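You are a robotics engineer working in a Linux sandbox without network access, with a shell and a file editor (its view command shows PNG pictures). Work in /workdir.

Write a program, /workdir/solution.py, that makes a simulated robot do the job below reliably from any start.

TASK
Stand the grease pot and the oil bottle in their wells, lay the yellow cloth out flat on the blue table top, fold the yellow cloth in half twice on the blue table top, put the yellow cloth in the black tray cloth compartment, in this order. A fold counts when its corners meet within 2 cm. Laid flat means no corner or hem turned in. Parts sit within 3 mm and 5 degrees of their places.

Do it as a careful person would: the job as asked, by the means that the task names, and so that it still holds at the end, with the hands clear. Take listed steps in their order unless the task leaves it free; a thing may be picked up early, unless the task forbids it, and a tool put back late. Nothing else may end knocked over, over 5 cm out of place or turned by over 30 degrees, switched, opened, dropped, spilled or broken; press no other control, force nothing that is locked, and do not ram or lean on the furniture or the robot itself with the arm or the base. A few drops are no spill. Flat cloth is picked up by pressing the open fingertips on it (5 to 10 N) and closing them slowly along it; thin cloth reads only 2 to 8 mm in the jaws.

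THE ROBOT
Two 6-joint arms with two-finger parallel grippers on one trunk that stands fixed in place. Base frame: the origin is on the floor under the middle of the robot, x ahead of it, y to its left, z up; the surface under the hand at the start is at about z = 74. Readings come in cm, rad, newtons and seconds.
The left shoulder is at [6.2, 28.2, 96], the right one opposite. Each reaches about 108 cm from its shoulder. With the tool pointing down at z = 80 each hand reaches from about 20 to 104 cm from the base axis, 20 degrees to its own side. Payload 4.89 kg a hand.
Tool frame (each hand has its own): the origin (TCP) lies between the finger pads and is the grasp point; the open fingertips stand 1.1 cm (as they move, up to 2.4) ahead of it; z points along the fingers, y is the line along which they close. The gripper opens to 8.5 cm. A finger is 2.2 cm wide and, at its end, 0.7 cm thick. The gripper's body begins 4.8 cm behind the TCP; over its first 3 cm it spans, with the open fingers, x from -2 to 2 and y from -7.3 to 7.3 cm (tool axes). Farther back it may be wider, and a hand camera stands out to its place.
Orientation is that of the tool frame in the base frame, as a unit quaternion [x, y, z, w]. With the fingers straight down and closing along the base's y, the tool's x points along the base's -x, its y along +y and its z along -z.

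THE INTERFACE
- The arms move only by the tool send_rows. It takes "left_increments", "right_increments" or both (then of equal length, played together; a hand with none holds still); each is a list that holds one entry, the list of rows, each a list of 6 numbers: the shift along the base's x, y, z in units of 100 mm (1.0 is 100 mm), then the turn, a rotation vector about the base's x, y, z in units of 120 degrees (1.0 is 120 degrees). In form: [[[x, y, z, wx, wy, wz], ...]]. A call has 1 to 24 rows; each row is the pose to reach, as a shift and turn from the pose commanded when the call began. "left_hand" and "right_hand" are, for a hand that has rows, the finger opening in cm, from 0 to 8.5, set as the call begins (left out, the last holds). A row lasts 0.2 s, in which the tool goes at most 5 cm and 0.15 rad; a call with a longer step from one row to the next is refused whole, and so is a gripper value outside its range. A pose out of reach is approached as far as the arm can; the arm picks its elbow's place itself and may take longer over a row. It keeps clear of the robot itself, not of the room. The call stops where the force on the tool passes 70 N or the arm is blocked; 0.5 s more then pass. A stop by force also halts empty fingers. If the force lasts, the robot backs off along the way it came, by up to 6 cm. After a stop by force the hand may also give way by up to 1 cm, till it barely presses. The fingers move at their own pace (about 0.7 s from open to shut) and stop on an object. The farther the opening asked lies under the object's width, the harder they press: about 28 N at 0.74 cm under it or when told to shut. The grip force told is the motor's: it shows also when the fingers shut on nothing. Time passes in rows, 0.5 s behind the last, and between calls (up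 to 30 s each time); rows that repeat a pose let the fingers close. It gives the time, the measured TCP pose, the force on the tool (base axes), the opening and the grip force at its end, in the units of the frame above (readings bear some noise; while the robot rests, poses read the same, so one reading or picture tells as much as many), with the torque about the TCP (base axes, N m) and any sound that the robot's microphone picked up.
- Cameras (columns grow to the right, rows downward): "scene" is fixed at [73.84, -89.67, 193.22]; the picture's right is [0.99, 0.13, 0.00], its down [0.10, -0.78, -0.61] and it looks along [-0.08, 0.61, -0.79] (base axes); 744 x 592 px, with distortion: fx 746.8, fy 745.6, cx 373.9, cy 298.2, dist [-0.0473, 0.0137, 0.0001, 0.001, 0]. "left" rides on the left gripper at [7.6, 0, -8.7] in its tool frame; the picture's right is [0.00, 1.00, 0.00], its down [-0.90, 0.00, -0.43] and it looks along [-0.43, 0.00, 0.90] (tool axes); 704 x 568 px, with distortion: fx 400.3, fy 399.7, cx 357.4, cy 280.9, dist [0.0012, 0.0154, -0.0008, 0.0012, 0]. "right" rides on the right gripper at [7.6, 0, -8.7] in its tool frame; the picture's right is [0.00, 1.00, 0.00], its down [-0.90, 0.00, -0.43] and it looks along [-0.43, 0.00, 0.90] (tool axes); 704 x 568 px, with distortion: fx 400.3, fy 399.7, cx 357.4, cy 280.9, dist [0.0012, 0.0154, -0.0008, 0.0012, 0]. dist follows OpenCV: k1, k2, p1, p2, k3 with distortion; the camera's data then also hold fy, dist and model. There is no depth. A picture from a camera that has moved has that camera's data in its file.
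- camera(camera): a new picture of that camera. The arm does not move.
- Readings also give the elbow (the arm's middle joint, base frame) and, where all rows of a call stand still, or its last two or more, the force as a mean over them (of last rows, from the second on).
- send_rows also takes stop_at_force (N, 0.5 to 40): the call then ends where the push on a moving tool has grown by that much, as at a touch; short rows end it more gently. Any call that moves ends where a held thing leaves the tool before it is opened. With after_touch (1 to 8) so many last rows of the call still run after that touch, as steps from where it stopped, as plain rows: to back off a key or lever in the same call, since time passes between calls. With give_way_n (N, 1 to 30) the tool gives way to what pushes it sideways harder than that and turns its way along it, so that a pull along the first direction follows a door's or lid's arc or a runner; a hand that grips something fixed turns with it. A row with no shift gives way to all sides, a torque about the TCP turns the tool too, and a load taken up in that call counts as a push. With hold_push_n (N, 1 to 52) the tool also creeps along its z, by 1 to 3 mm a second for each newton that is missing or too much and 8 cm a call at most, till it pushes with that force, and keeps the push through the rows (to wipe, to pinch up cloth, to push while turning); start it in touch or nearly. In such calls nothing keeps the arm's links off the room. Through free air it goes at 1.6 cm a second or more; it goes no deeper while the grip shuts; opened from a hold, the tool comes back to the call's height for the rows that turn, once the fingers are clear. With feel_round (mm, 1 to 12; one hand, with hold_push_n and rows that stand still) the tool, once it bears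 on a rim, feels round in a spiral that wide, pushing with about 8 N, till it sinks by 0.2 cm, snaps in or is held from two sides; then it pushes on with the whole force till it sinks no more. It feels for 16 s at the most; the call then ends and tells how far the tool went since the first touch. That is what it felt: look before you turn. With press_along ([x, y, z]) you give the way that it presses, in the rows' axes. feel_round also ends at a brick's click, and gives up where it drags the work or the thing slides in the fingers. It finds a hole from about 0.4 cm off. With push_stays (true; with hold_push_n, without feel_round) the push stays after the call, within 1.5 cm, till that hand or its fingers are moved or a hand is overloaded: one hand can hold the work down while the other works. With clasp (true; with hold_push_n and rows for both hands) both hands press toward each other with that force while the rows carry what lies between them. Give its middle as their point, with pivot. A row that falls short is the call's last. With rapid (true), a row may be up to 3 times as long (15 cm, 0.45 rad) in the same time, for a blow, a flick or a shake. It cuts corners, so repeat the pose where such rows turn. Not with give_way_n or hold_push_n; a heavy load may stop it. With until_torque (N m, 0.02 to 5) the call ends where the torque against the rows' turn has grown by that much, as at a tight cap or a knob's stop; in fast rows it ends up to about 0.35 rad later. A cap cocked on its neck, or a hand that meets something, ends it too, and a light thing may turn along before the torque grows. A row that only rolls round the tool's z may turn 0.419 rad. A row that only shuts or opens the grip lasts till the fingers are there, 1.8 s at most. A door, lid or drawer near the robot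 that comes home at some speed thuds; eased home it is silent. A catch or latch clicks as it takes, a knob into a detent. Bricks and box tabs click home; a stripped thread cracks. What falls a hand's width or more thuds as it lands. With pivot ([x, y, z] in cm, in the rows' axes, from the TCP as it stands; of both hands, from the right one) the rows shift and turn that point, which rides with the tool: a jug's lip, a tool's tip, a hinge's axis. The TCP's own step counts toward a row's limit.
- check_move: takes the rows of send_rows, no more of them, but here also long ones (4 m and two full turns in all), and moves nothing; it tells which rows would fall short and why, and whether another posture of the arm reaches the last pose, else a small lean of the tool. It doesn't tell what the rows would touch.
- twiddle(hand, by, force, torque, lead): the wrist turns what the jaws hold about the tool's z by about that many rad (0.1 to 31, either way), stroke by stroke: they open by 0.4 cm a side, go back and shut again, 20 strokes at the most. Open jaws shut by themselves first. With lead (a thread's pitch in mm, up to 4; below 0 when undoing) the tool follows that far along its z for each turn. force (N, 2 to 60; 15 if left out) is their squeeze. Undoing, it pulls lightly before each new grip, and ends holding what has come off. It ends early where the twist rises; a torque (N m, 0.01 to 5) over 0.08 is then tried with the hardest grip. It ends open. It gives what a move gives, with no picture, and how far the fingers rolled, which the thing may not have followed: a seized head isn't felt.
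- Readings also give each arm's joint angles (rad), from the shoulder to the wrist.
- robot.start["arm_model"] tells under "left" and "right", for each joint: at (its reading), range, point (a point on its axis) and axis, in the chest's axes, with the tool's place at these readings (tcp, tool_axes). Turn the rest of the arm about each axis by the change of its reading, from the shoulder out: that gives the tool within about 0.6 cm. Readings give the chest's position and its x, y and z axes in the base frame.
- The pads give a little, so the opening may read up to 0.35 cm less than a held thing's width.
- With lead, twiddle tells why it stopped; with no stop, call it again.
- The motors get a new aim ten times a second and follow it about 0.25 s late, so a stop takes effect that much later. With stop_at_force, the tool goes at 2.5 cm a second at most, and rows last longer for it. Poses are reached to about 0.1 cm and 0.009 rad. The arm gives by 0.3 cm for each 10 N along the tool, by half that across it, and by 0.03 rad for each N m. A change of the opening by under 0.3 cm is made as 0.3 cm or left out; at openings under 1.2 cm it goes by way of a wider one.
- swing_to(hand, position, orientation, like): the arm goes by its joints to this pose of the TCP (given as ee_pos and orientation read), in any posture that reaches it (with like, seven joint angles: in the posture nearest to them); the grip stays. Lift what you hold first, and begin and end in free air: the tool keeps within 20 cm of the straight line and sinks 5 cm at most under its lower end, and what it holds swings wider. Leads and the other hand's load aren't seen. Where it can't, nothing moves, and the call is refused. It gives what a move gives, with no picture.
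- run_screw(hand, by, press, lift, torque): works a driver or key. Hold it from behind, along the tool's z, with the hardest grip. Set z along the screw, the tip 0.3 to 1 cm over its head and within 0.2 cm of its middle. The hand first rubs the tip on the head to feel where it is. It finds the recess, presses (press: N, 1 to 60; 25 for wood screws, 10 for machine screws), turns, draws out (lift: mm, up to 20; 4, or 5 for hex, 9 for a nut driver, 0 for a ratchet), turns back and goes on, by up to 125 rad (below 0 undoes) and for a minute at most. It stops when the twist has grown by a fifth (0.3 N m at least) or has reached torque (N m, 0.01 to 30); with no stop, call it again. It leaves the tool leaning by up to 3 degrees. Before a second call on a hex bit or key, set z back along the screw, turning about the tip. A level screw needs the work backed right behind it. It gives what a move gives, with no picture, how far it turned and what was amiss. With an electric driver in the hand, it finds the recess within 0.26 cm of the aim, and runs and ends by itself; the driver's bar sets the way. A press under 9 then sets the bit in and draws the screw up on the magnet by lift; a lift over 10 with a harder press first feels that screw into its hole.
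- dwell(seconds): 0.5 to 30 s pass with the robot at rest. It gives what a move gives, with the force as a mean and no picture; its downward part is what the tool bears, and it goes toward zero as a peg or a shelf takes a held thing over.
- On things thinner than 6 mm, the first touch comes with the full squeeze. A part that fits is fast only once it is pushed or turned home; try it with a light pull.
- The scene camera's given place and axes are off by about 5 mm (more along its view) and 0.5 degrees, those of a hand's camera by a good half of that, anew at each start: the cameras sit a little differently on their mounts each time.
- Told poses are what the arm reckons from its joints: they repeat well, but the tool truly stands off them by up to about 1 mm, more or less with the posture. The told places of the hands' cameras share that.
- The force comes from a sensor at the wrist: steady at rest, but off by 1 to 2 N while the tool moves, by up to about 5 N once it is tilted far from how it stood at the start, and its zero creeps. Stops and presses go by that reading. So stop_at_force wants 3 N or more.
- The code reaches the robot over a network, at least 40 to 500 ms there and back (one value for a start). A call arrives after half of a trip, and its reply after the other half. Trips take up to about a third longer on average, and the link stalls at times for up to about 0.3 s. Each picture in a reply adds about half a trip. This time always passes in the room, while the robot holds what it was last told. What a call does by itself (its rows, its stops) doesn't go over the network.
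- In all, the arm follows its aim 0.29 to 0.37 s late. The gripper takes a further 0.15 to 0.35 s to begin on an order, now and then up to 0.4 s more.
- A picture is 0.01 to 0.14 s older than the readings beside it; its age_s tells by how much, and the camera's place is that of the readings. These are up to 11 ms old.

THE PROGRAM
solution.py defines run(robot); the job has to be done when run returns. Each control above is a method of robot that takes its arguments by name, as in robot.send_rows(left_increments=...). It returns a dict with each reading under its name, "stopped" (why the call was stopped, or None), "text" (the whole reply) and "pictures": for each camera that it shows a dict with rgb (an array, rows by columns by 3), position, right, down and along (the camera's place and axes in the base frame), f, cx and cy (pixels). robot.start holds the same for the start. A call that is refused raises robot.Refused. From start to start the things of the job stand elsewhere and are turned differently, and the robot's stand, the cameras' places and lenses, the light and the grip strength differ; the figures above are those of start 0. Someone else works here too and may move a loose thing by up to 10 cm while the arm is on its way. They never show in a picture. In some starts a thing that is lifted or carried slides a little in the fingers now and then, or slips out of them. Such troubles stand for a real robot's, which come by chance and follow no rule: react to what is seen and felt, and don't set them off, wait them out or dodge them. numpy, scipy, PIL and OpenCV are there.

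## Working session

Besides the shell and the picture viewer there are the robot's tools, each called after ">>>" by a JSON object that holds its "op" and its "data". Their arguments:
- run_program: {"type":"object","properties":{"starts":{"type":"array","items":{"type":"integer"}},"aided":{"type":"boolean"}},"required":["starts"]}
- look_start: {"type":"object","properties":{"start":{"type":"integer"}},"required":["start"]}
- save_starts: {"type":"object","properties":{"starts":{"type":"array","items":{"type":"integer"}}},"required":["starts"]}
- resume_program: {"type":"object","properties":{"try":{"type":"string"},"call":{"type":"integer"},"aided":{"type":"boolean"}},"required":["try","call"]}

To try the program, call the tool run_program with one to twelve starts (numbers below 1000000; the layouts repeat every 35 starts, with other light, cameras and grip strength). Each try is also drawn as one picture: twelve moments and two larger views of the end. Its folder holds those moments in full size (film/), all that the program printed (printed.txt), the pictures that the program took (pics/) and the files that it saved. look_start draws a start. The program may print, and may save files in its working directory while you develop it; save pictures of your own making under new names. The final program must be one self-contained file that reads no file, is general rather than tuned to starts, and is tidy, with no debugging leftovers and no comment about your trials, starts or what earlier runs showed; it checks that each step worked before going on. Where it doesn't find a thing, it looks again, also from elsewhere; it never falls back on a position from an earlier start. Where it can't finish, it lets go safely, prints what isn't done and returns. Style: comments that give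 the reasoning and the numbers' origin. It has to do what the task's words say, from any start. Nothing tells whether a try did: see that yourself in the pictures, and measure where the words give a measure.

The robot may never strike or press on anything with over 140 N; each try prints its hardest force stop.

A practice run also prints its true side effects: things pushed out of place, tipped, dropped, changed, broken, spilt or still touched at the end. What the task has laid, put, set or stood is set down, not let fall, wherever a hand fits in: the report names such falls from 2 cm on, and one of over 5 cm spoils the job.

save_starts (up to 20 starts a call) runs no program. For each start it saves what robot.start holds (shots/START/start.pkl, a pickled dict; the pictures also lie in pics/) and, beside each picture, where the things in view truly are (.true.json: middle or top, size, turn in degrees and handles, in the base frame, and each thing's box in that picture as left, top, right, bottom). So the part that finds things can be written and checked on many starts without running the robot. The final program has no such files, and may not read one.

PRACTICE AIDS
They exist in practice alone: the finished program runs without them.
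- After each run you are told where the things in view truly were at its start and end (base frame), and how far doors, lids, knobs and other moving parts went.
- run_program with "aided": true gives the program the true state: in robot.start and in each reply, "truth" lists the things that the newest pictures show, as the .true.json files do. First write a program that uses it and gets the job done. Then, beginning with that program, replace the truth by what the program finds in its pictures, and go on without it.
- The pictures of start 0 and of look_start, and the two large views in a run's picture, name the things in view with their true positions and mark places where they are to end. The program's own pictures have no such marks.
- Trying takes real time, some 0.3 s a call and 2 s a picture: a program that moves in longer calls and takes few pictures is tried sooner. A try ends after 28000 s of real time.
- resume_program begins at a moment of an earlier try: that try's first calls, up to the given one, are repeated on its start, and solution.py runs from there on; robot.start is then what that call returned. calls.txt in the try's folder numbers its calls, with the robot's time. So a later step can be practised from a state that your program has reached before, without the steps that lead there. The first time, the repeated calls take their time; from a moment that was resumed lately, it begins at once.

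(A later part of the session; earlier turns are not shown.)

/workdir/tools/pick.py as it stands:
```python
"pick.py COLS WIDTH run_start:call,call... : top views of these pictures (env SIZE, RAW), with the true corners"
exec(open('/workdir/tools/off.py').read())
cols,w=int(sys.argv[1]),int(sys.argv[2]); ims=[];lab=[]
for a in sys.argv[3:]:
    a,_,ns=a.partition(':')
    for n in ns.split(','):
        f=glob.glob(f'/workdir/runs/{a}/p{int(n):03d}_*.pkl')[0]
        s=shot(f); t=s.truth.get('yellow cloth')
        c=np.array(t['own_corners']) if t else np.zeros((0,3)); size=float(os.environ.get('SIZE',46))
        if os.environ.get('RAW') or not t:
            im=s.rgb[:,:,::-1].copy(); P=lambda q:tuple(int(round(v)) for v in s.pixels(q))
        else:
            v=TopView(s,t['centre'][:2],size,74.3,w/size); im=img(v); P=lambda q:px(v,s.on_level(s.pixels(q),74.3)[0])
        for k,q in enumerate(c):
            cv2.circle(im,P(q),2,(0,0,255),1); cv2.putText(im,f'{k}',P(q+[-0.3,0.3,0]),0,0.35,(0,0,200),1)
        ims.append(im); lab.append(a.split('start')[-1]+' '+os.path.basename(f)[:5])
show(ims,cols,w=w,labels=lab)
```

>>> {"op": "run_program", "data": {"starts": [700,701,702,703,704,711,735,736,737,738,739,746], "aided": true}}

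```text
start 700: the program ran to its end; ended at 623 s after 300 calls; force stops 0; side effects: kit cloth is still touched; picture: runs/063_start700/film.png
truly, at the start (base frame, cm): grease pot middle [77.4, 27.9, 76.7], turned -50.0 degrees; oil bottle middle [69.3, 19.3, 78.2], turned 151.0 degrees; yellow cloth middle [59.3, -0.4, 76.1], its own corners [[68.7, -2.6, 74.4], [59.7, 1.5, 74.1], [52.6, 11.4, 75.2], [59.2, -12.0, 74.1]], 30% lying open; blue table top top [64.8, -1.3, 74.0], turned 90.0 degrees; black tray cloth compartment top [52.0, 22.2, 74.4], turned 90.0 degrees; black tray middle [48.8, 22.2, 75.5], turned -90.0 degrees; red tape gun middle [50.2, 54.4, 76.9], turned 10.0 degrees
truly, at the end (base frame, cm): grease pot middle [37.8, 24.0, 77.1], turned -54.0 degrees; oil bottle middle [37.8, 18.3, 78.6], turned 172.0 degrees; yellow cloth middle [51.5, -18.6, 74.7], its own corners [[43.8, -25.4, 74.6], [44.4, -25.8, 75.1], [44.5, -26.7, 74.9], [43.9, -25.1, 75.1]], 23% lying open; blue table top top [64.8, -1.3, 74.0], turned 90.0 degrees; copper choke middle [59.5, -48.5, 75.8], turned -90.0 degrees; copper choke middle [66.5, -48.5, 75.8], turned -90.0 degrees; black tray middle [48.8, 22.2, 75.5], turned -90.0 degrees; brush clip middle [59.5, -54.7, 75.5], turned -90.0 degrees; thumb nut middle [74.0, -48.5, 76.3], turned -90.0 degrees; motor brush middle [66.5, -54.7, 75.7], turned -90.0 degrees; thumb nut middle [74.0, -54.5, 76.3], turned -90.0 degrees; motor parts board middle [67.0, -58.0, 75.3], turned -90.0 degrees; motor bearing middle [59.5, -61.0, 75.3], turned -90.0 degrees
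EXC  _T0 > LIMIT: raise Late()
                                  ^^^^^^^^^^^^
<run_path>.Late

start 701: the program ran to its end; ended at 658 s after 336 calls; force stops 0; side effects: kit cloth is still touched; picture: runs/063_start701/film.png
truly, at the start (base frame, cm): grease pot middle [65.4, 21.1, 76.7], turned 43.0 degrees; oil bottle middle [62.7, 14.0, 78.2], turned -33.0 degrees; yellow cloth middle [46.7, -20.1, 76.3], its own corners [[54.6, -27.6, 74.1], [48.2, -17.4, 74.1], [51.0, -11.0, 74.1], [36.1, -27.6, 74.1]], 24% lying open; blue table top top [54.8, -11.3, 74.0], turned 90.0 degrees; black tray cloth compartment top [42.0, 12.2, 74.4], turned 90.0 degrees; thumb nut middle [64.0, -58.5, 76.3], turned -90.0 degrees; copper choke middle [56.5, -58.5, 75.8], turned -90.0 degrees; copper choke middle [49.5, -58.5, 75.8], turned -90.0 degrees; red tape gun middle [40.2, 44.4, 76.9], turned 10.0 degrees; thumb nut middle [64.0, -64.5, 76.3], turned -90.0 degrees; label feeder middle [61.9, 62.0, 77.7], turned -90.0 degrees; motor parts board middle [57.0, -68.0, 75.3], turned -90.0 degrees; black tray middle [38.8, 12.2, 75.5], turned -90.0 degrees
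truly, at the end (base frame, cm): grease pot middle [27.7, 14.1, 77.1], turned 56.0 degrees; oil bottle middle [27.6, 8.2, 78.6], turned -33.0 degrees; yellow cloth middle [47.9, -20.6, 74.4], its own corners [[41.2, -36.1, 75.0], [43.5, -36.5, 74.0], [40.0, -5.5, 74.1], [40.1, -5.8, 75.7]], 48% lying open; blue table top top [54.8, -11.3, 74.0], turned 90.0 degrees; black tray cloth compartment top [42.0, 12.2, 74.4], turned 90.0 degrees; copper choke middle [49.5, -58.5, 75.8], turned -90.0 degrees; copper choke middle [56.5, -58.5, 75.8], turned -90.0 degrees; brush clip middle [49.5, -64.7, 75.5], turned -90.0 degrees; thumb nut middle [64.0, -58.5, 76.3], turned -90.0 degrees; motor brush middle [56.5, -64.7, 75.7], turned -90.0 degrees; thumb nut middle [64.0, -64.5, 76.3], turned -90.0 degrees; motor parts board middle [57.0, -68.0, 75.3], turned -90.0 degrees; motor bearing middle [49.5, -71.0, 75.3], turned -90.0 degrees; motor brush middle [56.5, -70.5, 75.7], turned -90.0 degrees; red tape gun middle [40.2, 44.4, 76.9], turned 10.0 degrees; bearing cap middle [63.8, -70.5, 75.6], turned -90.0 degrees
truly, parts that move: brown carton right wall turns from 90 (shut) to 0 (open) degrees: 2 at the start, 2 to 2 on the way, 2 at the end; brown carton back wall turns from 90 (shut) to 0 (open) degrees: 178 at the start, 178 to 178 on the way, 178 at the end; brown carton right bottom flap turns from 90 (shut) to 0 (open) degrees: -0 at the start, -0 to -0 on the way, -0 at the end; brown carton back bottom flap turns from 90 (shut) to 0 (open) degrees: 0 at the start, 0 to 0 on the way, 0 at the end; brown carton back top flap turns from 90 (shut) to 0 (open) degrees: 0 at the start, 0 to 0 on the way, 0 at the end; brown carton right top flap turns from 90 (shut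) to 0 (open) degrees: -0 at the start, -0 to -0 on the way, -0 at the end
EXC  _T0 > LIMIT: raise Late()
                                  ^^^^^^^^^^^^
<run_path>.Late

start 702: the program ran to its end; ended at 598 s after 305 calls; force stops 0; side effects: kit cloth is still touched; picture: runs/063_start702/film.png
truly, at the start (base frame, cm): grease pot middle [66.8, 8.3, 76.7], turned 87.0 degrees; oil bottle middle [67.5, 16.1, 78.2], turned 106.0 degrees; yellow cloth middle [50.1, -7.8, 75.9], its own corners [[59.5, -8.3, 74.1], [49.8, -6.9, 74.1], [48.3, 2.7, 75.3], [47.6, -21.0, 74.1]], 27% lying open; blue table top top [54.8, -1.3, 74.0], turned 90.0 degrees; black tray cloth compartment top [42.0, 22.2, 74.4], turned 90.0 degrees; black tray middle [38.8, 22.2, 75.5], turned -90.0 degrees; thumb nut middle [64.0, -48.5, 76.3], turned -90.0 degrees; copper choke middle [56.5, -48.5, 75.8], turned -90.0 degrees
truly, at the end (base frame, cm): grease pot middle [27.7, 23.9, 77.1], turned 75.0 degrees; oil bottle middle [27.7, 18.2, 78.6], turned 102.0 degrees; yellow cloth middle [49.8, -18.3, 74.5], its own corners [[41.6, -25.6, 74.4], [42.6, -24.5, 76.9], [42.9, -24.8, 76.8], [42.2, -24.9, 74.5]], 26% lying open; blue table top top [54.8, -1.3, 74.0], turned 90.0 degrees; black tray cloth compartment top [42.0, 22.2, 74.4], turned 90.0 degrees; copper choke middle [49.5, -48.5, 75.8], turned -90.0 degrees; copper choke middle [56.5, -48.5, 75.8], turned -90.0 degrees; black tray middle [38.8, 22.2, 75.5], turned -90.0 degrees; thumb nut middle [64.0, -48.5, 76.3], turned -90.0 degrees; brush clip middle [49.5, -54.7, 75.5], turned -90.0 degrees; motor brush middle [56.5, -54.7, 75.7], turned -90.0 degrees; thumb nut middle [64.0,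 -54.5, 76.3], turned -90.0 degrees; motor parts board middle [57.0, -58.0, 75.3], turned -90.0 degrees; motor brush middle [56.5, -60.5, 75.7], turned -90.0 degrees; motor bearing middle [49.5, -61.0, 75.3], turned -90.0 degrees
EXC  _T0 > LIMIT: raise Late()
                                  ^^^^^^^^^^^^
<run_path>.Late

start 703: the program ran to its end; ended at 588 s after 369 calls; force stops 0; side effects: kit cloth is still touched; picture: runs/063_start703/film.png
truly, at the start (base frame, cm): grease pot middle [82.9, 14.1, 76.7], turned 87.0 degrees; oil bottle middle [78.2, 3.1, 78.2], turned -61.0 degrees; yellow cloth middle [59.3, -8.5, 76.2], its own corners [[68.5, -11.3, 74.5], [59.0, -7.9, 74.1], [52.9, 1.4, 76.3], [59.2, -20.3, 74.1]], 27% lying open; blue table top top [69.8, -11.3, 74.0], turned 90.0 degrees; black tray cloth compartment top [57.0, 12.2, 74.4], turned 90.0 degrees; red tape gun middle [55.2, 44.4, 76.9], turned 10.0 degrees; black tray middle [53.8, 12.2, 75.5], turned -90.0 degrees; order label middle [74.3, 62.0, 81.5], turned -90.0 degrees; label feeder middle [76.9, 62.0, 77.7], turned -90.0 degrees; brown carton right top flap middle [60.3, 65.0, 74.5], turned to -0.0 degrees (shut 90.0, open 0.0); copper choke middle [64.5, -58.5, 75.8], turned -90.0 degrees; brown carton back top flap middle [60.7, 68.0, 75.1], turned to 0.0 degrees (shut 90.0, open 0.0); brown carton right wall middle [51.8, 65.0, 74.5], turned to 2.0 degrees (shut 90.0, open 0.0)
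truly, at the end (base frame, cm): yellow cloth middle [50.5, -29.2, 74.9], its own corners [[44.0, -36.7, 74.1], [44.7, -35.3, 77.1], [44.8, -37.4, 74.8], [42.9, -36.3, 74.1]], 21% lying open; blue table top top [69.8, -11.3, 74.0], turned 90.0 degrees; black tray cloth compartment top [57.0, 12.2, 74.4], turned 90.0 degrees; black tray middle [53.7, 12.2, 75.5], turned -90.0 degrees; copper choke middle [64.5, -58.5, 75.8], turned -90.0 degrees; copper choke middle [71.5, -58.5, 75.8], turned -90.0 degrees; brush clip middle [64.5, -64.7, 75.5], turned -90.0 degrees; thumb nut middle [79.0, -58.5, 76.3], turned -90.0 degrees
truly, parts that move: brown carton right top flap turns from 90 (shut) to 0 (open) degrees: -0 at the start, -0 to -0 on the way, -0 at the end; brown carton back top flap turns from 90 (shut) to 0 (open) degrees: 0 at the start, 0 to 0 on the way, 0 at the end; brown carton right wall turns from 90 (shut) to 0 (open) degrees: 2 at the start, 2 to 2 on the way, 2 at the end; brown carton right bottom flap turns from 90 (shut) to 0 (open) degrees: -0 at the start, -0 to -0 on the way, -0 at the end; brown carton back bottom flap turns from 90 (shut) to 0 (open) degrees: 0 at the start, 0 to 0 on the way, 0 at the end
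EXC  _T0 > LIMIT: raise Late()
                                  ^^^^^^^^^^^^
<run_path>.Late

start 704: the program ran to its end; ended at 507 s after 266 calls; force stops 0; side effects: none; picture: runs/063_start704/film.png
truly, at the start (base frame, cm): grease pot middle [59.0, 25.7, 76.7], turned -156.0 degrees; oil bottle middle [63.6, 17.4, 78.2], turned -92.0 degrees; yellow cloth middle [51.9, -3.8, 76.0], its own corners [[62.3, -6.4, 74.1], [51.1, -2.3, 74.1], [50.5, 7.0, 78.1], [47.9, -15.6, 74.1]], 25% lying open; blue table top top [54.8, -1.3, 74.0], turned 90.0 degrees; black tray cloth compartment top [42.0, 22.2, 74.4], turned 90.0 degrees; copper choke middle [49.5, -48.5, 75.8], turned -90.0 degrees; copper choke middle [56.5, -48.5, 75.8], turned -90.0 degrees; thumb nut middle [64.0, -48.5, 76.3], turned -90.0 degrees; black tray middle [38.8, 22.2, 75.5], turned -90.0 degrees
truly, at the end (base frame, cm): grease pot middle [27.7, 24.0, 77.1], turned 152.0 degrees; oil bottle middle [27.6, 18.2, 78.6], turned -84.0 degrees; yellow cloth middle [50.3, -20.6, 74.2], its own corners [[65.9, -36.0, 74.1], [35.5, -36.5, 75.0], [34.5, -5.1, 74.3], [65.2, -4.5, 74.1]], 97% lying open; blue table top top [54.8, -1.3, 74.0], turned 90.0 degrees; black tray cloth compartment top [42.0, 22.2, 74.4], turned 90.0 degrees; red tape gun middle [40.2, 54.4, 76.9], turned 10.0 degrees; copper choke middle [49.5, -48.5, 75.8], turned -90.0 degrees; brush clip middle [49.5, -54.7, 75.5], turned -90.0 degrees; motor bearing middle [49.5, -61.0, 75.3], turned -90.0 degrees; motor bearing middle [49.5, -67.0, 75.3], turned -90.0 degrees; copper choke middle [56.5, -48.5, 75.8], turned -90.0 degrees; motor brush middle [56.5, -54.7, 75.7], turned -90.0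 degrees
Stopped: the cloth lies out of reach for folding.
Not done: lay the cloth out flat; fold the cloth twice; put the cloth in its compartment.

start 711: the program ran to its end; ended at 419 s after 220 calls; force stops 0; side effects: none; picture: runs/063_start711/film.png
truly, at the start (base frame, cm): grease pot middle [67.3, 18.1, 76.7], turned 108.0 degrees; oil bottle middle [72.5, 3.3, 78.2], turned 86.0 degrees; yellow cloth middle [48.1, -2.5, 76.3], its own corners [[56.7, -6.7, 74.3], [48.3, -1.7, 74.1], [49.0, 3.0, 75.7], [45.9, -14.2, 74.1]], 24% lying open; blue table top top [59.8, -6.3, 74.0], turned 90.0 degrees; black tray middle [43.8, 17.2, 75.5], turned -90.0 degrees; red tape gun middle [45.2, 49.4, 76.9], turned 10.0 degrees
truly, at the end (base frame, cm): grease pot middle [32.8, 19.2, 77.1], turned 155.0 degrees; oil bottle middle [32.8, 13.4, 78.6], turned 82.0 degrees; yellow cloth middle [47.0, 17.9, 75.2], its own corners [[39.0, 10.5, 74.8], [40.9, 10.2, 74.7], [40.2, 10.0, 75.0], [39.7, 11.6, 76.7]], 24% lying open; blue table top top [59.8, -6.3, 74.0], turned 90.0 degrees; black tray cloth compartment top [47.1, 17.4, 74.4], turned 90.0 degrees; black tray middle [43.8, 17.4, 75.5], turned -90.0 degrees; red tape gun middle [45.2, 49.4, 76.9], turned 10.0 degrees; copper choke middle [54.5, -53.5, 75.8], turned -90.0 degrees; brush clip middle [54.5, -59.7, 75.5], turned -90.0 degrees
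truly, parts that move: brown carton right bottom flap turns from 90 (shut) to 0 (open) degrees: -0 at the start, -0 to -0 on the way, -0 at the end; brown carton right wall turns from 90 (shut) to 0 (open) degrees: 2 at the start, 2 to 2 on the way, 2 at the end; brown carton back bottom flap turns from 90 (shut) to 0 (open) degrees: 0 at the start, 0 to 0 on the way, 0 at the end
EXC ^^^^^^^
  File "solution.py", line 1918, in see_to_cloth
    raise Late()
<run_path>.Late

start 735: the program ran to its end; ended at 557 s after 274 calls; force stops 0; side effects: kit cloth is still touched; picture: runs/063_start735/film.png
truly, at the start (base frame, cm): grease pot middle [77.4, 27.9, 76.7], turned -50.0 degrees; oil bottle middle [69.3, 19.3, 78.2], turned 151.0 degrees; yellow cloth middle [59.3, -0.4, 76.1], its own corners [[68.7, -2.6, 74.4], [59.7, 1.5, 74.1], [52.6, 11.4, 75.2], [59.2, -12.0, 74.1]], 30% lying open; blue table top top [64.8, -1.3, 74.0], turned 90.0 degrees; black tray cloth compartment top [52.0, 22.2, 74.4], turned 90.0 degrees; red tape gun middle [50.2, 54.4, 76.9], turned 10.0 degrees; black tray middle [48.8, 22.2, 75.5], turned -90.0 degrees; order label middle [69.3, 72.0, 81.5], turned -90.0 degrees; copper choke middle [66.5, -48.5, 75.8], turned -90.0 degrees; copper choke middle [59.5, -48.5, 75.8], turned -90.0 degrees; label feeder middle [71.9, 72.0, 77.7], turned -90.0 degrees; thumb nut middle [74.0, -48.5, 76.3], turned -90.0 degrees
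truly, at the end (base frame, cm): grease pot middle [37.6, 24.2, 77.1], turned -55.0 degrees; oil bottle middle [37.5, 18.4, 78.6], turned 148.0 degrees; yellow cloth middle [52.9, -19.2, 74.5], its own corners [[45.0, -25.8, 74.1], [46.4, -25.6, 78.0], [45.4, -27.3, 75.0], [45.1, -25.5, 74.3]], 25% lying open; black tray cloth compartment top [51.9, 22.3, 74.4], turned 90.0 degrees; copper choke middle [59.5, -48.5, 75.8], turned -90.0 degrees; black tray middle [48.7, 22.3, 75.5], turned -90.0 degrees; copper choke middle [66.5, -48.5, 75.8], turned -90.0 degrees; thumb nut middle [74.0, -48.5, 76.3], turned -90.0 degrees; brush clip middle [59.5, -54.7, 75.5], turned -90.0 degrees; motor brush middle [66.5, -54.7, 75.7], turned -90.0 degrees; thumb nut middle [74.0, -54.5, 76.3], turned -90.0 degrees; motor parts board middle [67.0, -58.0, 75.3], turned -90.0 degrees; motor bearing middle [59.5, -61.0, 75.3], turned -90.0 degrees; motor brush middle [66.5, -60.5, 75.7], turned -90.0 degrees
EXC  _T0 > LIMIT: raise Late()
                                  ^^^^^^^^^^^^
<run_path>.Late

start 736: the program ran to its end; ended at 670 s after 368 calls; force stops 0; side effects: kit cloth is still touched; picture: runs/063_start736/film.png
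truly, at the start (base frame, cm): grease pot middle [65.4, 21.1, 76.7], turned 43.0 degrees; oil bottle middle [62.7, 13.9, 78.2], turned -33.0 degrees; yellow cloth middle [46.7, -20.1, 76.3], its own corners [[54.6, -27.6, 74.1], [48.2, -17.4, 74.1], [51.0, -11.0, 74.1], [36.1, -27.6, 74.1]], 24% lying open; blue table top top [54.8, -11.3, 74.0], turned 90.0 degrees; black tray cloth compartment top [42.0, 12.2, 74.4], turned 90.0 degrees; black tray middle [38.8, 12.2, 75.5], turned -90.0 degrees; red tape gun middle [40.2, 44.4, 76.9], turned 10.0 degrees
truly, at the end (base frame, cm): yellow cloth middle [51.1, -27.6, 74.6], its own corners [[44.0, -34.6, 74.1], [45.1, -35.9, 75.5], [45.0, -36.6, 74.6], [44.2, -34.7, 74.2]], 23% lying open; blue table top top [54.8, -11.3, 74.0], turned 90.0 degrees; black tray cloth compartment top [42.0, 12.3, 74.4], turned 90.0 degrees; copper choke middle [49.5, -58.5, 75.8], turned -90.0 degrees; copper choke middle [56.5, -58.5, 75.8], turned -90.0 degrees; thumb nut middle [64.0, -58.5, 76.3], turned -90.0 degrees; black tray middle [38.8, 12.3, 75.5], turned -90.0 degrees; brush clip middle [49.5, -64.7, 75.5], turned -90.0 degrees; motor brush middle [56.5, -64.7, 75.7], turned -90.0 degrees; thumb nut middle [64.0, -64.5, 76.3], turned -90.0 degrees; motor parts board middle [57.0, -68.0, 75.3], turned -90.0 degrees; motor brush middle [56.5, -70.5, 75.7], turned -90.0 degrees
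truly, parts that move: brown carton right wall turns from 90 (shut) to 0 (open) degrees: 2 at the start, 2 to 2 on the way, 2 at the end; brown carton back wall turns from 90 (shut) to 0 (open) degrees: 178 at the start, 178 to 178 on the way, 178 at the end; brown carton right bottom flap turns from 90 (shut) to 0 (open) degrees: -0 at the start, -0 to -0 on the way, -0 at the end; brown carton back bottom flap turns from 90 (shut) to 0 (open) degrees: 0 at the start, 0 to 0 on the way, 0 at the end; brown carton back top flap turns from 90 (shut) to 0 (open) degrees: 0 at the start, 0 to 0 on the way, 0 at the end; brown carton right top flap turns from 90 (shut) to 0 (open) degrees: -0 at the start, -0 to -0 on the way, -0 at the end
EXC  _T0 > LIMIT: raise Late()
                                  ^^^^^^^^^^^^
<run_path>.Late

start 737: the program ran to its end; ended at 541 s after 309 calls; force stops 0; side effects: none; picture: runs/063_start737/film.png
truly, at the start (base frame, cm): grease pot middle [66.8, 8.3, 76.7], turned 87.0 degrees; oil bottle middle [67.5, 16.1, 78.2], turned 106.0 degrees; yellow cloth middle [50.1, -7.8, 75.9], its own corners [[59.5, -8.3, 74.1], [49.8, -6.9, 74.1], [48.3, 2.7, 75.3], [47.6, -21.0, 74.1]], 27% lying open; blue table top top [54.8, -1.3, 74.0], turned 90.0 degrees; black tray cloth compartment top [42.0, 22.2, 74.4], turned 90.0 degrees; red tape gun middle [40.2, 54.4, 76.9], turned 10.0 degrees; thumb nut middle [64.0, -48.5, 76.3], turned -90.0 degrees; black tray middle [38.8, 22.2, 75.5], turned -90.0 degrees; copper choke middle [56.5, -48.5, 75.8], turned -90.0 degrees; order label middle [59.3, 72.0, 81.5], turned -90.0 degrees
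truly, at the end (base frame, cm): grease pot middle [27.8, 24.2, 77.1], turned 92.0 degrees; oil bottle middle [27.9, 18.4, 78.6], turned 111.0 degrees; yellow cloth middle [42.2, 22.5, 75.1], its own corners [[35.4, 15.0, 74.8], [35.0, 15.3, 76.1], [34.9, 14.3, 75.7], [35.4, 15.5, 75.0]], 23% lying open; blue table top top [54.8, -1.3, 74.0], turned 90.0 degrees; black tray cloth compartment top [42.2, 22.5, 74.4], turned 91.0 degrees; black tray middle [38.9, 22.5, 75.5], turned -89.0 degrees; copper choke middle [49.5, -48.5, 75.8], turned -90.0 degrees; brush clip middle [49.5, -54.7, 75.5], turned -90.0 degrees; red tape gun middle [40.2, 54.4, 76.9], turned 10.0 degrees; motor bearing middle [49.5, -61.0, 75.3], turned -90.0 degrees; copper choke middle [56.5, -48.5, 75.8], turned -90.0 degrees; motor bearing middle [49.5, -67.0, 75.3], turned -90.0 degrees; motor brush middle [56.5, -54.7, 75.7], turned -90.0 degrees
EXC ^^^^^^^
  File "solution.py", line 1918, in see_to_cloth
    raise Late()
<run_path>.Late

start 738: the program ran to its end; ended at 504 s after 272 calls; force stops 0; side effects: none; picture: runs/063_start738/film.png
truly, at the start (base frame, cm): grease pot middle [82.9, 14.2, 76.7], turned 87.0 degrees; oil bottle middle [78.2, 3.1, 78.2], turned -61.0 degrees; yellow cloth middle [59.3, -8.5, 76.2], its own corners [[68.5, -11.3, 74.5], [59.0, -7.9, 74.1], [52.9, 1.4, 76.3], [59.2, -20.3, 74.1]], 27% lying open; blue table top top [69.8, -11.3, 74.0], turned 90.0 degrees; black tray cloth compartment top [57.0, 12.2, 74.4], turned 90.0 degrees; red tape gun middle [55.2, 44.4, 76.9], turned 10.0 degrees; copper choke middle [64.5, -58.5, 75.8], turned -90.0 degrees; copper choke middle [71.5, -58.5, 75.8], turned -90.0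 degrees; order label middle [74.3, 62.0, 81.5], turned -90.0 degrees; thumb nut middle [79.0, -58.5, 76.3], turned -90.0 degrees; black tray middle [53.8, 12.2, 75.5], turned -90.0 degrees; brush clip middle [64.5, -64.7, 75.5], turned -90.0 degrees; motor brush middle [71.5, -64.7, 75.7], turned -90.0 degrees; label feeder middle [76.9, 62.0, 77.7], turned -90.0 degrees; thumb nut middle [79.0, -64.5, 76.3], turned -90.0 degrees
truly, at the end (base frame, cm): grease pot middle [42.6, 14.1, 77.1], turned 91.0 degrees; oil bottle middle [42.6, 8.3, 78.6], turned -57.0 degrees; yellow cloth middle [57.0, 13.5, 75.1], its own corners [[48.6, 5.3, 75.0], [48.9, 8.1, 74.8], [49.0, 7.8, 75.0], [50.3, 7.2, 74.7]], 26% lying open; blue table top top [69.8, -11.3, 74.0], turned 90.0 degrees; black tray cloth compartment top [57.0, 12.3, 74.4], turned 90.0 degrees; black tray middle [53.8, 12.3, 75.5], turned -90.0 degrees; red tape gun middle [55.2, 44.4, 76.9], turned 10.0 degrees
truly, parts that move: brown carton right bottom flap turns from 90 (shut) to 0 (open) degrees: -0 at the start, -0 to -0 on the way, -0 at the end; brown carton back bottom flap turns from 90 (shut) to 0 (open) degrees: 0 at the start, 0 to 0 on the way, 0 at the end
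EXC ^^^^^^^
  File "solution.py", line 1918, in see_to_cloth
    raise Late()
<run_path>.Late

start 739: the program ran to its end; ended at 478 s after 266 calls; force stops 0; side effects: kit cloth is still touched; picture: runs/063_start739/film.png
truly, at the start (base frame, cm): grease pot middle [59.0, 25.7, 76.7], turned -156.0 degrees; oil bottle middle [63.6, 17.4, 78.2], turned -92.0 degrees; yellow cloth middle [51.9, -3.8, 76.0], its own corners [[62.3, -6.4, 74.1], [51.1, -2.3, 74.1], [50.5, 7.0, 78.1], [47.9, -15.6, 74.1]], 25% lying open; blue table top top [54.8, -1.3, 74.0], turned 90.0 degrees; black tray cloth compartment top [42.0, 22.2, 74.4], turned 90.0 degrees; black tray middle [38.8, 22.2, 75.5], turned -90.0 degrees; red tape gun middle [40.2, 54.4, 76.9], turned 10.0 degrees; thumb nut middle [64.0, -48.5, 76.3], turned -90.0 degrees; copper choke middle [56.5, -48.5, 75.8], turned -90.0 degrees
truly, at the end (base frame, cm): grease pot middle [27.6, 24.0, 77.1], turned 147.0 degrees; oil bottle middle [27.7, 18.2, 78.6], turned -87.0 degrees; yellow cloth middle [49.9, -13.3, 77.3], its own corners [[42.1, -9.5, 85.7], [42.8, -20.4, 74.3], [42.1, -25.7, 74.9], [45.4, -7.7, 87.4]], 31% lying open; black tray cloth compartment top [42.0, 22.2, 74.4], turned 90.0 degrees; black tray middle [38.8, 22.2, 75.5], turned -90.0 degrees; copper choke middle [49.5, -48.5, 75.8], turned -90.0 degrees; brush clip middle [49.5, -54.7, 75.5], turned -90.0 degrees; copper choke middle [56.5, -48.5, 75.8], turned -90.0 degrees; motor bearing middle [49.5, -61.0, 75.3], turned -90.0 degrees; thumb nut middle [64.0, -48.5, 76.3], turned -90.0 degrees; motor bearing middle [49.5, -67.0, 75.3], turned -90.0 degrees; motor brush middle [56.5, -54.7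, 75.7], turned -90.0 degrees
EXC  _T0 > LIMIT: raise Late()
                                  ^^^^^^^^^^^^
<run_path>.Late

start 746: the program ran to its end; ended at 651 s after 332 calls; force stops 0; side effects: none; picture: runs/063_start746/film.png
truly, at the start (base frame, cm): grease pot middle [67.3, 18.1, 76.7], turned 108.0 degrees; oil bottle middle [72.5, 3.3, 78.2], turned 86.0 degrees; yellow cloth middle [48.1, -2.5, 76.3], its own corners [[56.7, -6.7, 74.3], [48.3, -1.7, 74.1], [49.0, 3.0, 75.7], [45.9, -14.2, 74.1]], 24% lying open; blue table top top [59.8, -6.3, 74.0], turned 90.0 degrees; black tray cloth compartment top [47.0, 17.2, 74.4], turned 90.0 degrees; thumb nut middle [69.0, -53.5, 76.3], turned -90.0 degrees; copper choke middle [61.5, -53.5, 75.8], turned -90.0 degrees; copper choke middle [54.5, -53.5, 75.8], turned -90.0 degrees; thumb nut middle [69.0, -59.5, 76.3], turned -90.0 degrees; motor brush middle [61.5, -59.7, 75.7], turned -90.0 degrees; red tape gun middle [45.2, 49.4, 76.9], turned 10.0 degrees; brush clip middle [54.5, -59.7, 75.5], turned -90.0 degrees; black tray middle [43.8, 17.2, 75.5], turned -90.0 degrees; motor parts board middle [62.0, -63.0, 75.3], turned -90.0 degrees; bearing cap middle [68.8, -65.5, 75.6], turned -90.0 degrees; label feeder middle [66.9, 67.0, 77.7], turned -90.0 degrees
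truly, at the end (base frame, cm): grease pot middle [32.7, 19.1, 77.1], turned 112.0 degrees; oil bottle middle [32.7, 13.2, 78.6], turned 90.0 degrees; yellow cloth middle [48.3, -20.3, 74.6], its own corners [[42.0, -28.2, 74.1], [42.5, -27.5, 76.3], [40.8, -28.6, 74.7], [41.1, -27.9, 74.1]], 26% lying open; blue table top top [59.8, -6.3, 74.0], turned 90.0 degrees; black tray cloth compartment top [47.0, 17.2, 74.4], turned 90.0 degrees; black tray middle [43.8, 17.2, 75.5], turned -90.0 degrees; copper choke middle [61.5, -53.5, 75.8], turned -90.0 degrees; thumb nut middle [69.0, -53.5, 76.3], turned -90.0 degrees; motor brush middle [61.5, -59.7, 75.7], turned -90.0 degrees
truly, parts that move: brown carton right bottom flap turns from 90 (shut) to 0 (open) degrees: -0 at the start, -0 to -0 on the way, -0 at the end; brown carton right wall turns from 90 (shut) to 0 (open) degrees: 2 at the start, 2 to 2 on the way, 2 at the end; brown carton back bottom flap turns from 90 (shut) to 0 (open) degrees: 0 at the start, 0 to 0 on the way, 0 at the end
EXC  _T0 > LIMIT: raise Late()
                                  ^^^^^^^^^^^^
<run_path>.Late
```

```bash
cd /workdir; for d in runs/063_*; do echo "== $(basename $d)"; awk '/^   #/{n=$1; t=$2 $3} /^VAR|^FOLD1|^STACK|^SHIFT|^FOLDED/{print n, $0} /^FLAT DONE/{print n, t, $0; f=1} f&&/^PINCH|^RETRY/{print n, $0}' $d/log.txt | sed 's/\.0\b//g; s/, /,/g; s/  */ /g' | cut -c1-150; done
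```

```text
== 063_start700
#72 VAR (1.3,1,7.8,0.2)
#220 PICright FLAT DONE
#230 PINCH [('l',(2.6,0,0,0),(0.32,8.4),0.21,4.2),('r',(2.6,0,0,0),(0.28,9.2),0.28,8.6)]
#232 SHIFT left [-0.4 0.03] True
#233 SHIFT right [-0.7 0.38] True
#238 FOLD1 carried2 T-B [ 0.3 -0.2 0.3] [1.3 0.3 1. ] z [0.8 0.7]
#268 FOLD1 smoothed2 T-B [ 0.2 -0.2 0.1] [0.2 0.3 0.4] z [0.4 0.5]
#279 PINCH [('l',(3.5,0.7,0.2,1.5),(0.73,14.9),0.24,36.6)]
#284 SHIFT left [-0.7 -0.34] True
#286 STACK held 3d 5.6 xy 3.9 [(3,[-0.4,-1.5,0.8]),(2,[-0.2,1.5,2.8]),(1,[1,1.8,4.5]),(0,[-0.4,-1.8,0.4])]
#290 STACK carried4 3d 1.6 xy 1.6 [(3,[-0.2,0.6,0.9]),(2,[0.2,-0.9,0.8]),(1,[0.4,-0.1,1.1]),(0,[-0.4,0.3,0.5])]
#290 FOLDED? 4 [0.1 0.3 0.4 0.6] [0.8 0. 0. 0.2] [0.3 0.1 0.1 0.2] ridges 304 164
== 063_start701
#161 VAR (1.3,1,5,0.08)
#292 PICright FLAT DONE
#302 PINCH [('l',(2.6,0,0,0),(0.22,25.1),0.22,24.6),('r',(2.6,0,0,0),(0.37,4.2),0.33,3.5)]
#304 SHIFT left [-0.96 -0.18] True
#305 SHIFT right [-1.21 -0.3 ] True
#310 FOLD1 carried2 T-B [ 0.3 -0.4 1.8] [-1.4 0.5 1.1] z [0. 0.]
== 063_start702
#78 VAR (4.5,1,7.8,0.08)
#228 PICright FLAT DONE
#238 PINCH [('l',(2.6,0,0,0),(0.21,42.3),0.21,41.4),('r',(2.6,0,0,0),(0.21,41.5),0.21,41.8)]
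#240 SHIFT left [-1.27 0.64] True
#241 SHIFT right [-1.12 -0.03] True
#246 FOLD1 carried2 T-B [ 0.3 -1.2 0.2] [0.1 1.9 0.1] z [0. 1.3]
#276 FOLD1 smoothed2 T-B [-0.2 -0.9 0.1] [ 0.5 1.1 -0.1] z [0. 0.7]
#287 PINCH [('l',(3.5,0.7,0.08,1.5),(0.32,41.8),0.29,41.5)]
#292 SHIFT left [-0.09 0.3 ] False
#294 STACK held 3d 6.5 xy 4.9 [(3,[-0.3,-1.5,0.5]),(2,[0.2,1.3,3.4]),(1,[1,2.3,4.7]),(0,[-0.8,-2.3,0.5])]
#298 STACK carried4 3d 2.9 xy 1.5 [(3,[-0.1,0.1,0.4]),(2,[0.6,0.2,2.7]),(1,[0.3,0.5,2.8]),(0,[-0.7,-0.6,0.3])]
#298 FOLDED? 4 [-0.1 0.1 0.2 0.3] [0. 0.1 0.3 0.1] [0.1 0.1 0.1 0.1] ridges 273 103
== 063_start703
#84 VAR (4.5,1,5,0.2)
#286 PICright FLAT DONE
#296 PINCH [('l',(2.6,0,0,0),(0.23,21.7),0.23,21.6),('r',(2.6,0,0,0),(0.23,22),0.23,21.9)]
#298 SHIFT left [-0.67 0.09] True
#299 SHIFT right [-0.74 0.29] True
#304 FOLD1 carried2 T-B [-0.1 -0.4 0.8] [-0.7 0.4 1. ] z [0.9 0.4]
#334 FOLD1 smoothed2 T-B [-0.2 -0.2 0.5] [-1. 0.5 0.9] z [0.9 0.3]
#345 PINCH [('l',(3.5,0.7,0.2,1.5),(0.81,9.2),0.29,21.8)]
#350 SHIFT left [-1.06 0.25] True
#352 STACK held 3d 6 xy 4.7 [(3,[-1.3,-1.6,0.3]),(2,[0.6,1,3.8]),(1,[0.8,2.6,3.9]),(0,[-0,-2,0.1])]
#356 STACK carried4 3d 3.6 xy 2.3 [(3,[-1.3,0.2,0]),(2,[0.7,-1,0.7]),(1,[0.7,0.9,2.9]),(0,[-0,-0.2,0])]
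#356 FOLDED? 4 [-1. -0.1 0.3 0.6] [0.7 0.7 0. 0.3] [0.2 0.6 0.2 0.1] ridges 987 727
== 063_start704
#91 VAR (4.5,0,7.8,0.2)
#264 PICright FLAT DONE
== 063_start711
#79 VAR (4.5,0,5,0.08)
#160 PICright FLAT DONE
#170 PINCH [('l',(2.6,0,0,0),(0.23,34.9),0.23,35.2),('r',(2.6,0,0,0),(0.44,4),0.21,35)]
#172 SHIFT left [-1.16 0.75] True
#173 SHIFT right [-1.14 -0.59] True
#178 FOLD1 carried2 T-B [ 1. -0.4 1.3] [ 0.8 2.8 -0.8] z [0. 1.3]
#189 PINCH [('l',(3.5,0.7,0.08,1.5),(0.73,23.8),0.44,35.1)]
#194 SHIFT left [-0.27 -0.29] True
#196 STACK held 3d 5.3 xy 5.1 [(1,[0.2,-1.5,0.3]),(2,[0.9,0.4,3.7]),(3,[0.2,3,2.8]),(0,[-1.3,-1.9,1.4])]
#200 STACK carried4 3d 4 xy 2.1 [(1,[0.6,-0.2,0.2]),(2,[0.3,-0.7,2.5]),(3,[0,1.4,3.8]),(0,[-0.9,-0.4,1.3])]
#200 FOLDED? 4 [-0.4 0.2 0.4 0.5] [0.3 0.6 0.2 0.3] [0.4 0.3 0.1 0.2] ridges 796 152
#216 STACK down 3d 2.7 xy 1.9 [(1,[1,-0.3,0.6]),(2,[0.3,-0.6,0.9]),(3,[-0.2,1,2.6]),(0,[-0.9,-0.1,0.7])]
#220 STACK drawn 3d 2.7 xy 1.9 [(1,[0.9,-0.4,0.6]),(2,[0.2,-0.6,0.9]),(3,[-0.2,1,2.6]),(0,[-1,-0.1,0.7])]
== 063_start735
#78 VAR (4.5,0,6.3,0.08)
#229 PICright FLAT DONE
#239 PINCH [('l',(2.6,0,0,0),(0.32,7.3),0.2,4.2),('r',(2.6,0,0,0),(0.24,11.7),0.24,11.2)]
#241 SHIFT left [-0.37 -0.35] True
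#242 SHIFT right [-1. 0.15] True
#247 FOLD1 carried2 T-B [ 0.2 -0.2 0.2] [-0.1 0.6 0.2] z [0. 0.6]
#258 PINCH [('l',(3.5,0.7,0.08,1.5),(0.72,26.2),0.28,30.1)]
#263 SHIFT left [-0.88 0.08] True
#265 STACK held 3d 7.5 xy 6.7 [(3,[-0.8,-2.2,0.2]),(2,[-0.1,1.1,3.9]),(1,[1.7,3.6,3.4]),(0,[-0.9,-2.6,0])]
#269 STACK carried4 3d 4.2 xy 2 [(3,[-0.4,0.6,0.2]),(2,[-0.1,-1.2,0.9]),(1,[0.9,0.4,4]),(0,[-0.5,0.2,0])]
#269 FOLDED? 4 [-1.8 -0. 0.5 0.7] [0.6 0. 0.4 0.2] [0.6 0.1 0.1 0.3] ridges 1062 816
== 063_start736
#141 VAR (4.5,1,6.3,0.08)
#288 PICright FLAT DONE
#298 PINCH [('l',(2.6,0,0,0),(0.25,38.7),0.25,38.7),('r',(2.6,0,0,0),(0.21,39.2),0.21,38.6)]
#300 SHIFT left [-1.06 0.04] True
#301 SHIFT right [-0.64 -0.03] True
#306 FOLD1 carried2 T-B [ 0.5 -0.5 1.5] [-0.6 0.4 0.9] z [0.4 1.2]
#336 FOLD1 smoothed2 T-B [ 0.4 -0.5 1.1] [-0.2 0.2 0.3] z [0.6 1.2]
#347 PINCH [('l',(3.5,0.7,0.08,1.5),(0.29,15.3),0.29,14.8)]
#352 SHIFT left [-0.97 0.58] True
#354 STACK held 3d 6.3 xy 5.6 [(3,[-0.2,-2.2,0.6]),(2,[0.2,1.1,3.9]),(1,[0.5,3.4,3.4]),(0,[-0.4,-2.1,0.5])]
#358 STACK carried4 3d 2.5 xy 2.3 [(3,[-0.5,0.8,0.1]),(2,[0.4,-1.1,0.4]),(1,[0.6,-0.5,1.6]),(0,[-0.7,0.9,0])]
#358 FOLDED? 4 [0.3 0.4 0.6 0.8] [0.1 0.7 0. 0.1] [0.5 0.2 0.2 0.1] ridges 0 0
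== 063_start737
#67 VAR (1.3,1,6.3,0.08)
#218 PICright FLAT DONE
#228 PINCH [('l',(2.6,0,0,0),(0.32,1.9),0.24,24.7),('r',(2.6,0,0,0),(0.28,5.8),0.28,5.1)]
#230 SHIFT left [-0.35 0.11] True
#231 SHIFT right [-0.84 0.09] True
#236 FOLD1 carried2 T-B [0.4 0. 1.5] [1.2 0.2 0.7] z [0. 0.7]
#266 FOLD1 smoothed2 T-B [-0.3 0.2 0.8] [0.2 0.2 0.5] z [0. 0.5]
#277 PINCH [('l',(3.5,0.7,0.08,1.5),(0.84,12.7),0.24,24.8)]
#282 SHIFT left [-1.02 0.11] True
#284 STACK held 3d 6 xy 4.6 [(3,[-0.2,-1.7,0.7]),(2,[-0.3,1.1,4.5]),(1,[0.9,2.5,4.4]),(0,[-0.3,-1.9,0.5])]
#288 STACK carried4 3d 3 xy 1.9 [(3,[-0.1,0.2,0.6]),(2,[-0.5,-0.8,1.8]),(1,[0.6,0.7,3.3]),(0,[-0.1,-0,0.5])]
#288 FOLDED? 4 [-1.5 0.2 0.3 0.4] [0.3 0. 0.1 0.5] [0.5 0.2 0.1 0.2] ridges 912 732
#305 STACK down 3d 1.5 xy 1.3 [(3,[0.2,0.5,0.9]),(2,[-0.3,-0.7,1.6]),(1,[-0.2,0.3,2]),(0,[0.2,-0,0.7])]
#309 STACK drawn 3d 1.5 xy 1.3 [(3,[0.2,0.5,0.9]),(2,[-0.3,-0.7,1.6]),(1,[-0.2,0.3,2]),(0,[0.2,-0,0.7])]
== 063_start738
#63 VAR (1.3,1,7.8,0.08)
#181 PICright FLAT DONE
#191 PINCH [('l',(2.6,0,0,0),(0.33,2.4),0.21,21.5),('r',(2.6,0,0,0),(0.48,1.8),0.12,21.6)]
#193 SHIFT left [-0.78 0.43] True
#194 SHIFT right [-0.82 -0.02] True
#199 FOLD1 carried2 T-B [ 0.6 -0.4 -0.4] [ 1.4 2.3 -0.6] z [1.5 0.8]
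#229 FOLD1 smoothed2 T-B [ 0. -1.1 0.1] [ 1.5 2.1 -0.1] z [1.2 0.5]
#240 PINCH [('l',(3.5,0.7,0.08,1.5),(0.84,9.3),0.81,8.2)]
#245 SHIFT left [-0.05 0.04] False
#247 STACK held 3d 3.4 xy 3.3 [(3,[1,0,0.3]),(2,[-0.5,0.7,1.4]),(1,[-0.1,1.3,1.4]),(0,[-0.5,-2,0.5])]
#251 STACK carried4 3d 3.3 xy 3.3 [(3,[1.1,0,0.3]),(2,[-0.5,0.6,0.7]),(1,[-0.4,1.3,0.6]),(0,[-0.3,-2,0.4])]
#251 FOLDED? 4 [-0.4 0.1 0.8 1.5] [0.1 0.6 0.4 0.2] [0.4 0.2 0.1 0.1] ridges 254 114
#268 STACK down 3d 2.8 xy 2.8 [(3,[1.1,0.1,0.6]),(2,[-0.1,0.7,0.9]),(1,[-0.3,1.1,0.7]),(0,[-0.6,-1.7,0.9])]
#272 STACK drawn 3d 2.8 xy 2.8 [(3,[1.1,0.1,0.6]),(2,[-0.2,0.7,0.9]),(1,[-0.3,1,0.7]),(0,[-0.6,-1.8,0.9])]
== 063_start739
#64 VAR (6.5,1,6.3,0.08)
#204 PICright FLAT DONE
#214 PINCH [('l',(2.6,0,0,0),(0.2,40.8),0.2,40.7),('r',(2.6,0,0,0),(0.16,41.1),0.16,41.4)]
#216 SHIFT left [-0.69 0.11] True
#217 SHIFT right [-0.76 0.17] False
#222 FOLD1 carried2 T-B [ 0. -1.3 -1. ] [ 3.4 4.1 -0.8] z [1.3 0.9]
#252 FOLD1 smoothed2 T-B [ 0.1 -1.9 -0.2] [ 0.4 5.6 -0.5] z [0.7 0.8]
#263 PINCH [('l',(3.5,0.7,0.08,1.5),(0.32,41),0.28,41)]
== 063_start746
#63 VAR (6.5,0,6.3,0.2)
#289 PICright FLAT DONE
#299 PINCH [('l',(2.6,0,0,0),(0.24,27.7),0.24,27.3),('r',(2.6,0,0,0),(0.32,3.4),0.24,28.3)]
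#301 SHIFT left [-0.91 0.08] True
#302 SHIFT right [-1.33 0.52] True
#307 FOLD1 carried2 T-B [-0.2 -0.6 1.1] [-0.9 0.7 0.3] z [0.7 0. ]
#318 PINCH [('l',(3.5,0.7,0.2,1.5),(0.8,10.3),0.28,28.2)]
#323 SHIFT left [-0.97 0.55] True
#325 STACK held 3d 5.4 xy 3.6 [(3,[-0.5,-1.1,0.3]),(2,[-0.8,1,3.7]),(1,[1,1.8,4.1]),(0,[0.4,-1.7,0])]
#329 STACK carried4 3d 2.6 xy 2 [(3,[-0.5,0.2,0]),(2,[-0.8,-0.5,0.6]),(1,[0.9,0.6,2.2]),(0,[0.4,-0.1,0])]
#329 FOLDED? 4 [-1.2 0.3 0.4 0.8] [0.3 0.2 0. 0.2] [0.1 0.3 0.2 0.1] ridges 815 658
```

```bash
cd /workdir && RAW=1 python3 tools/pick.py 4 440 063_start700:280,286 063_start702:288,294 063_start737:278,284 063_start738:241,247 063_start736:348,354 063_start703:346,352 && cp tmp/m.jpg tmp/m1.jpg && SIZE=24 python3 tools/pick.py 5 350 063_start700:290 063_start702:298 063_start703:356 063_start711:200 063_start735:269 063_start736:358 063_start737:288 063_start738:251 063_start746:329 063_start737:309
```

```text
(no output)
```

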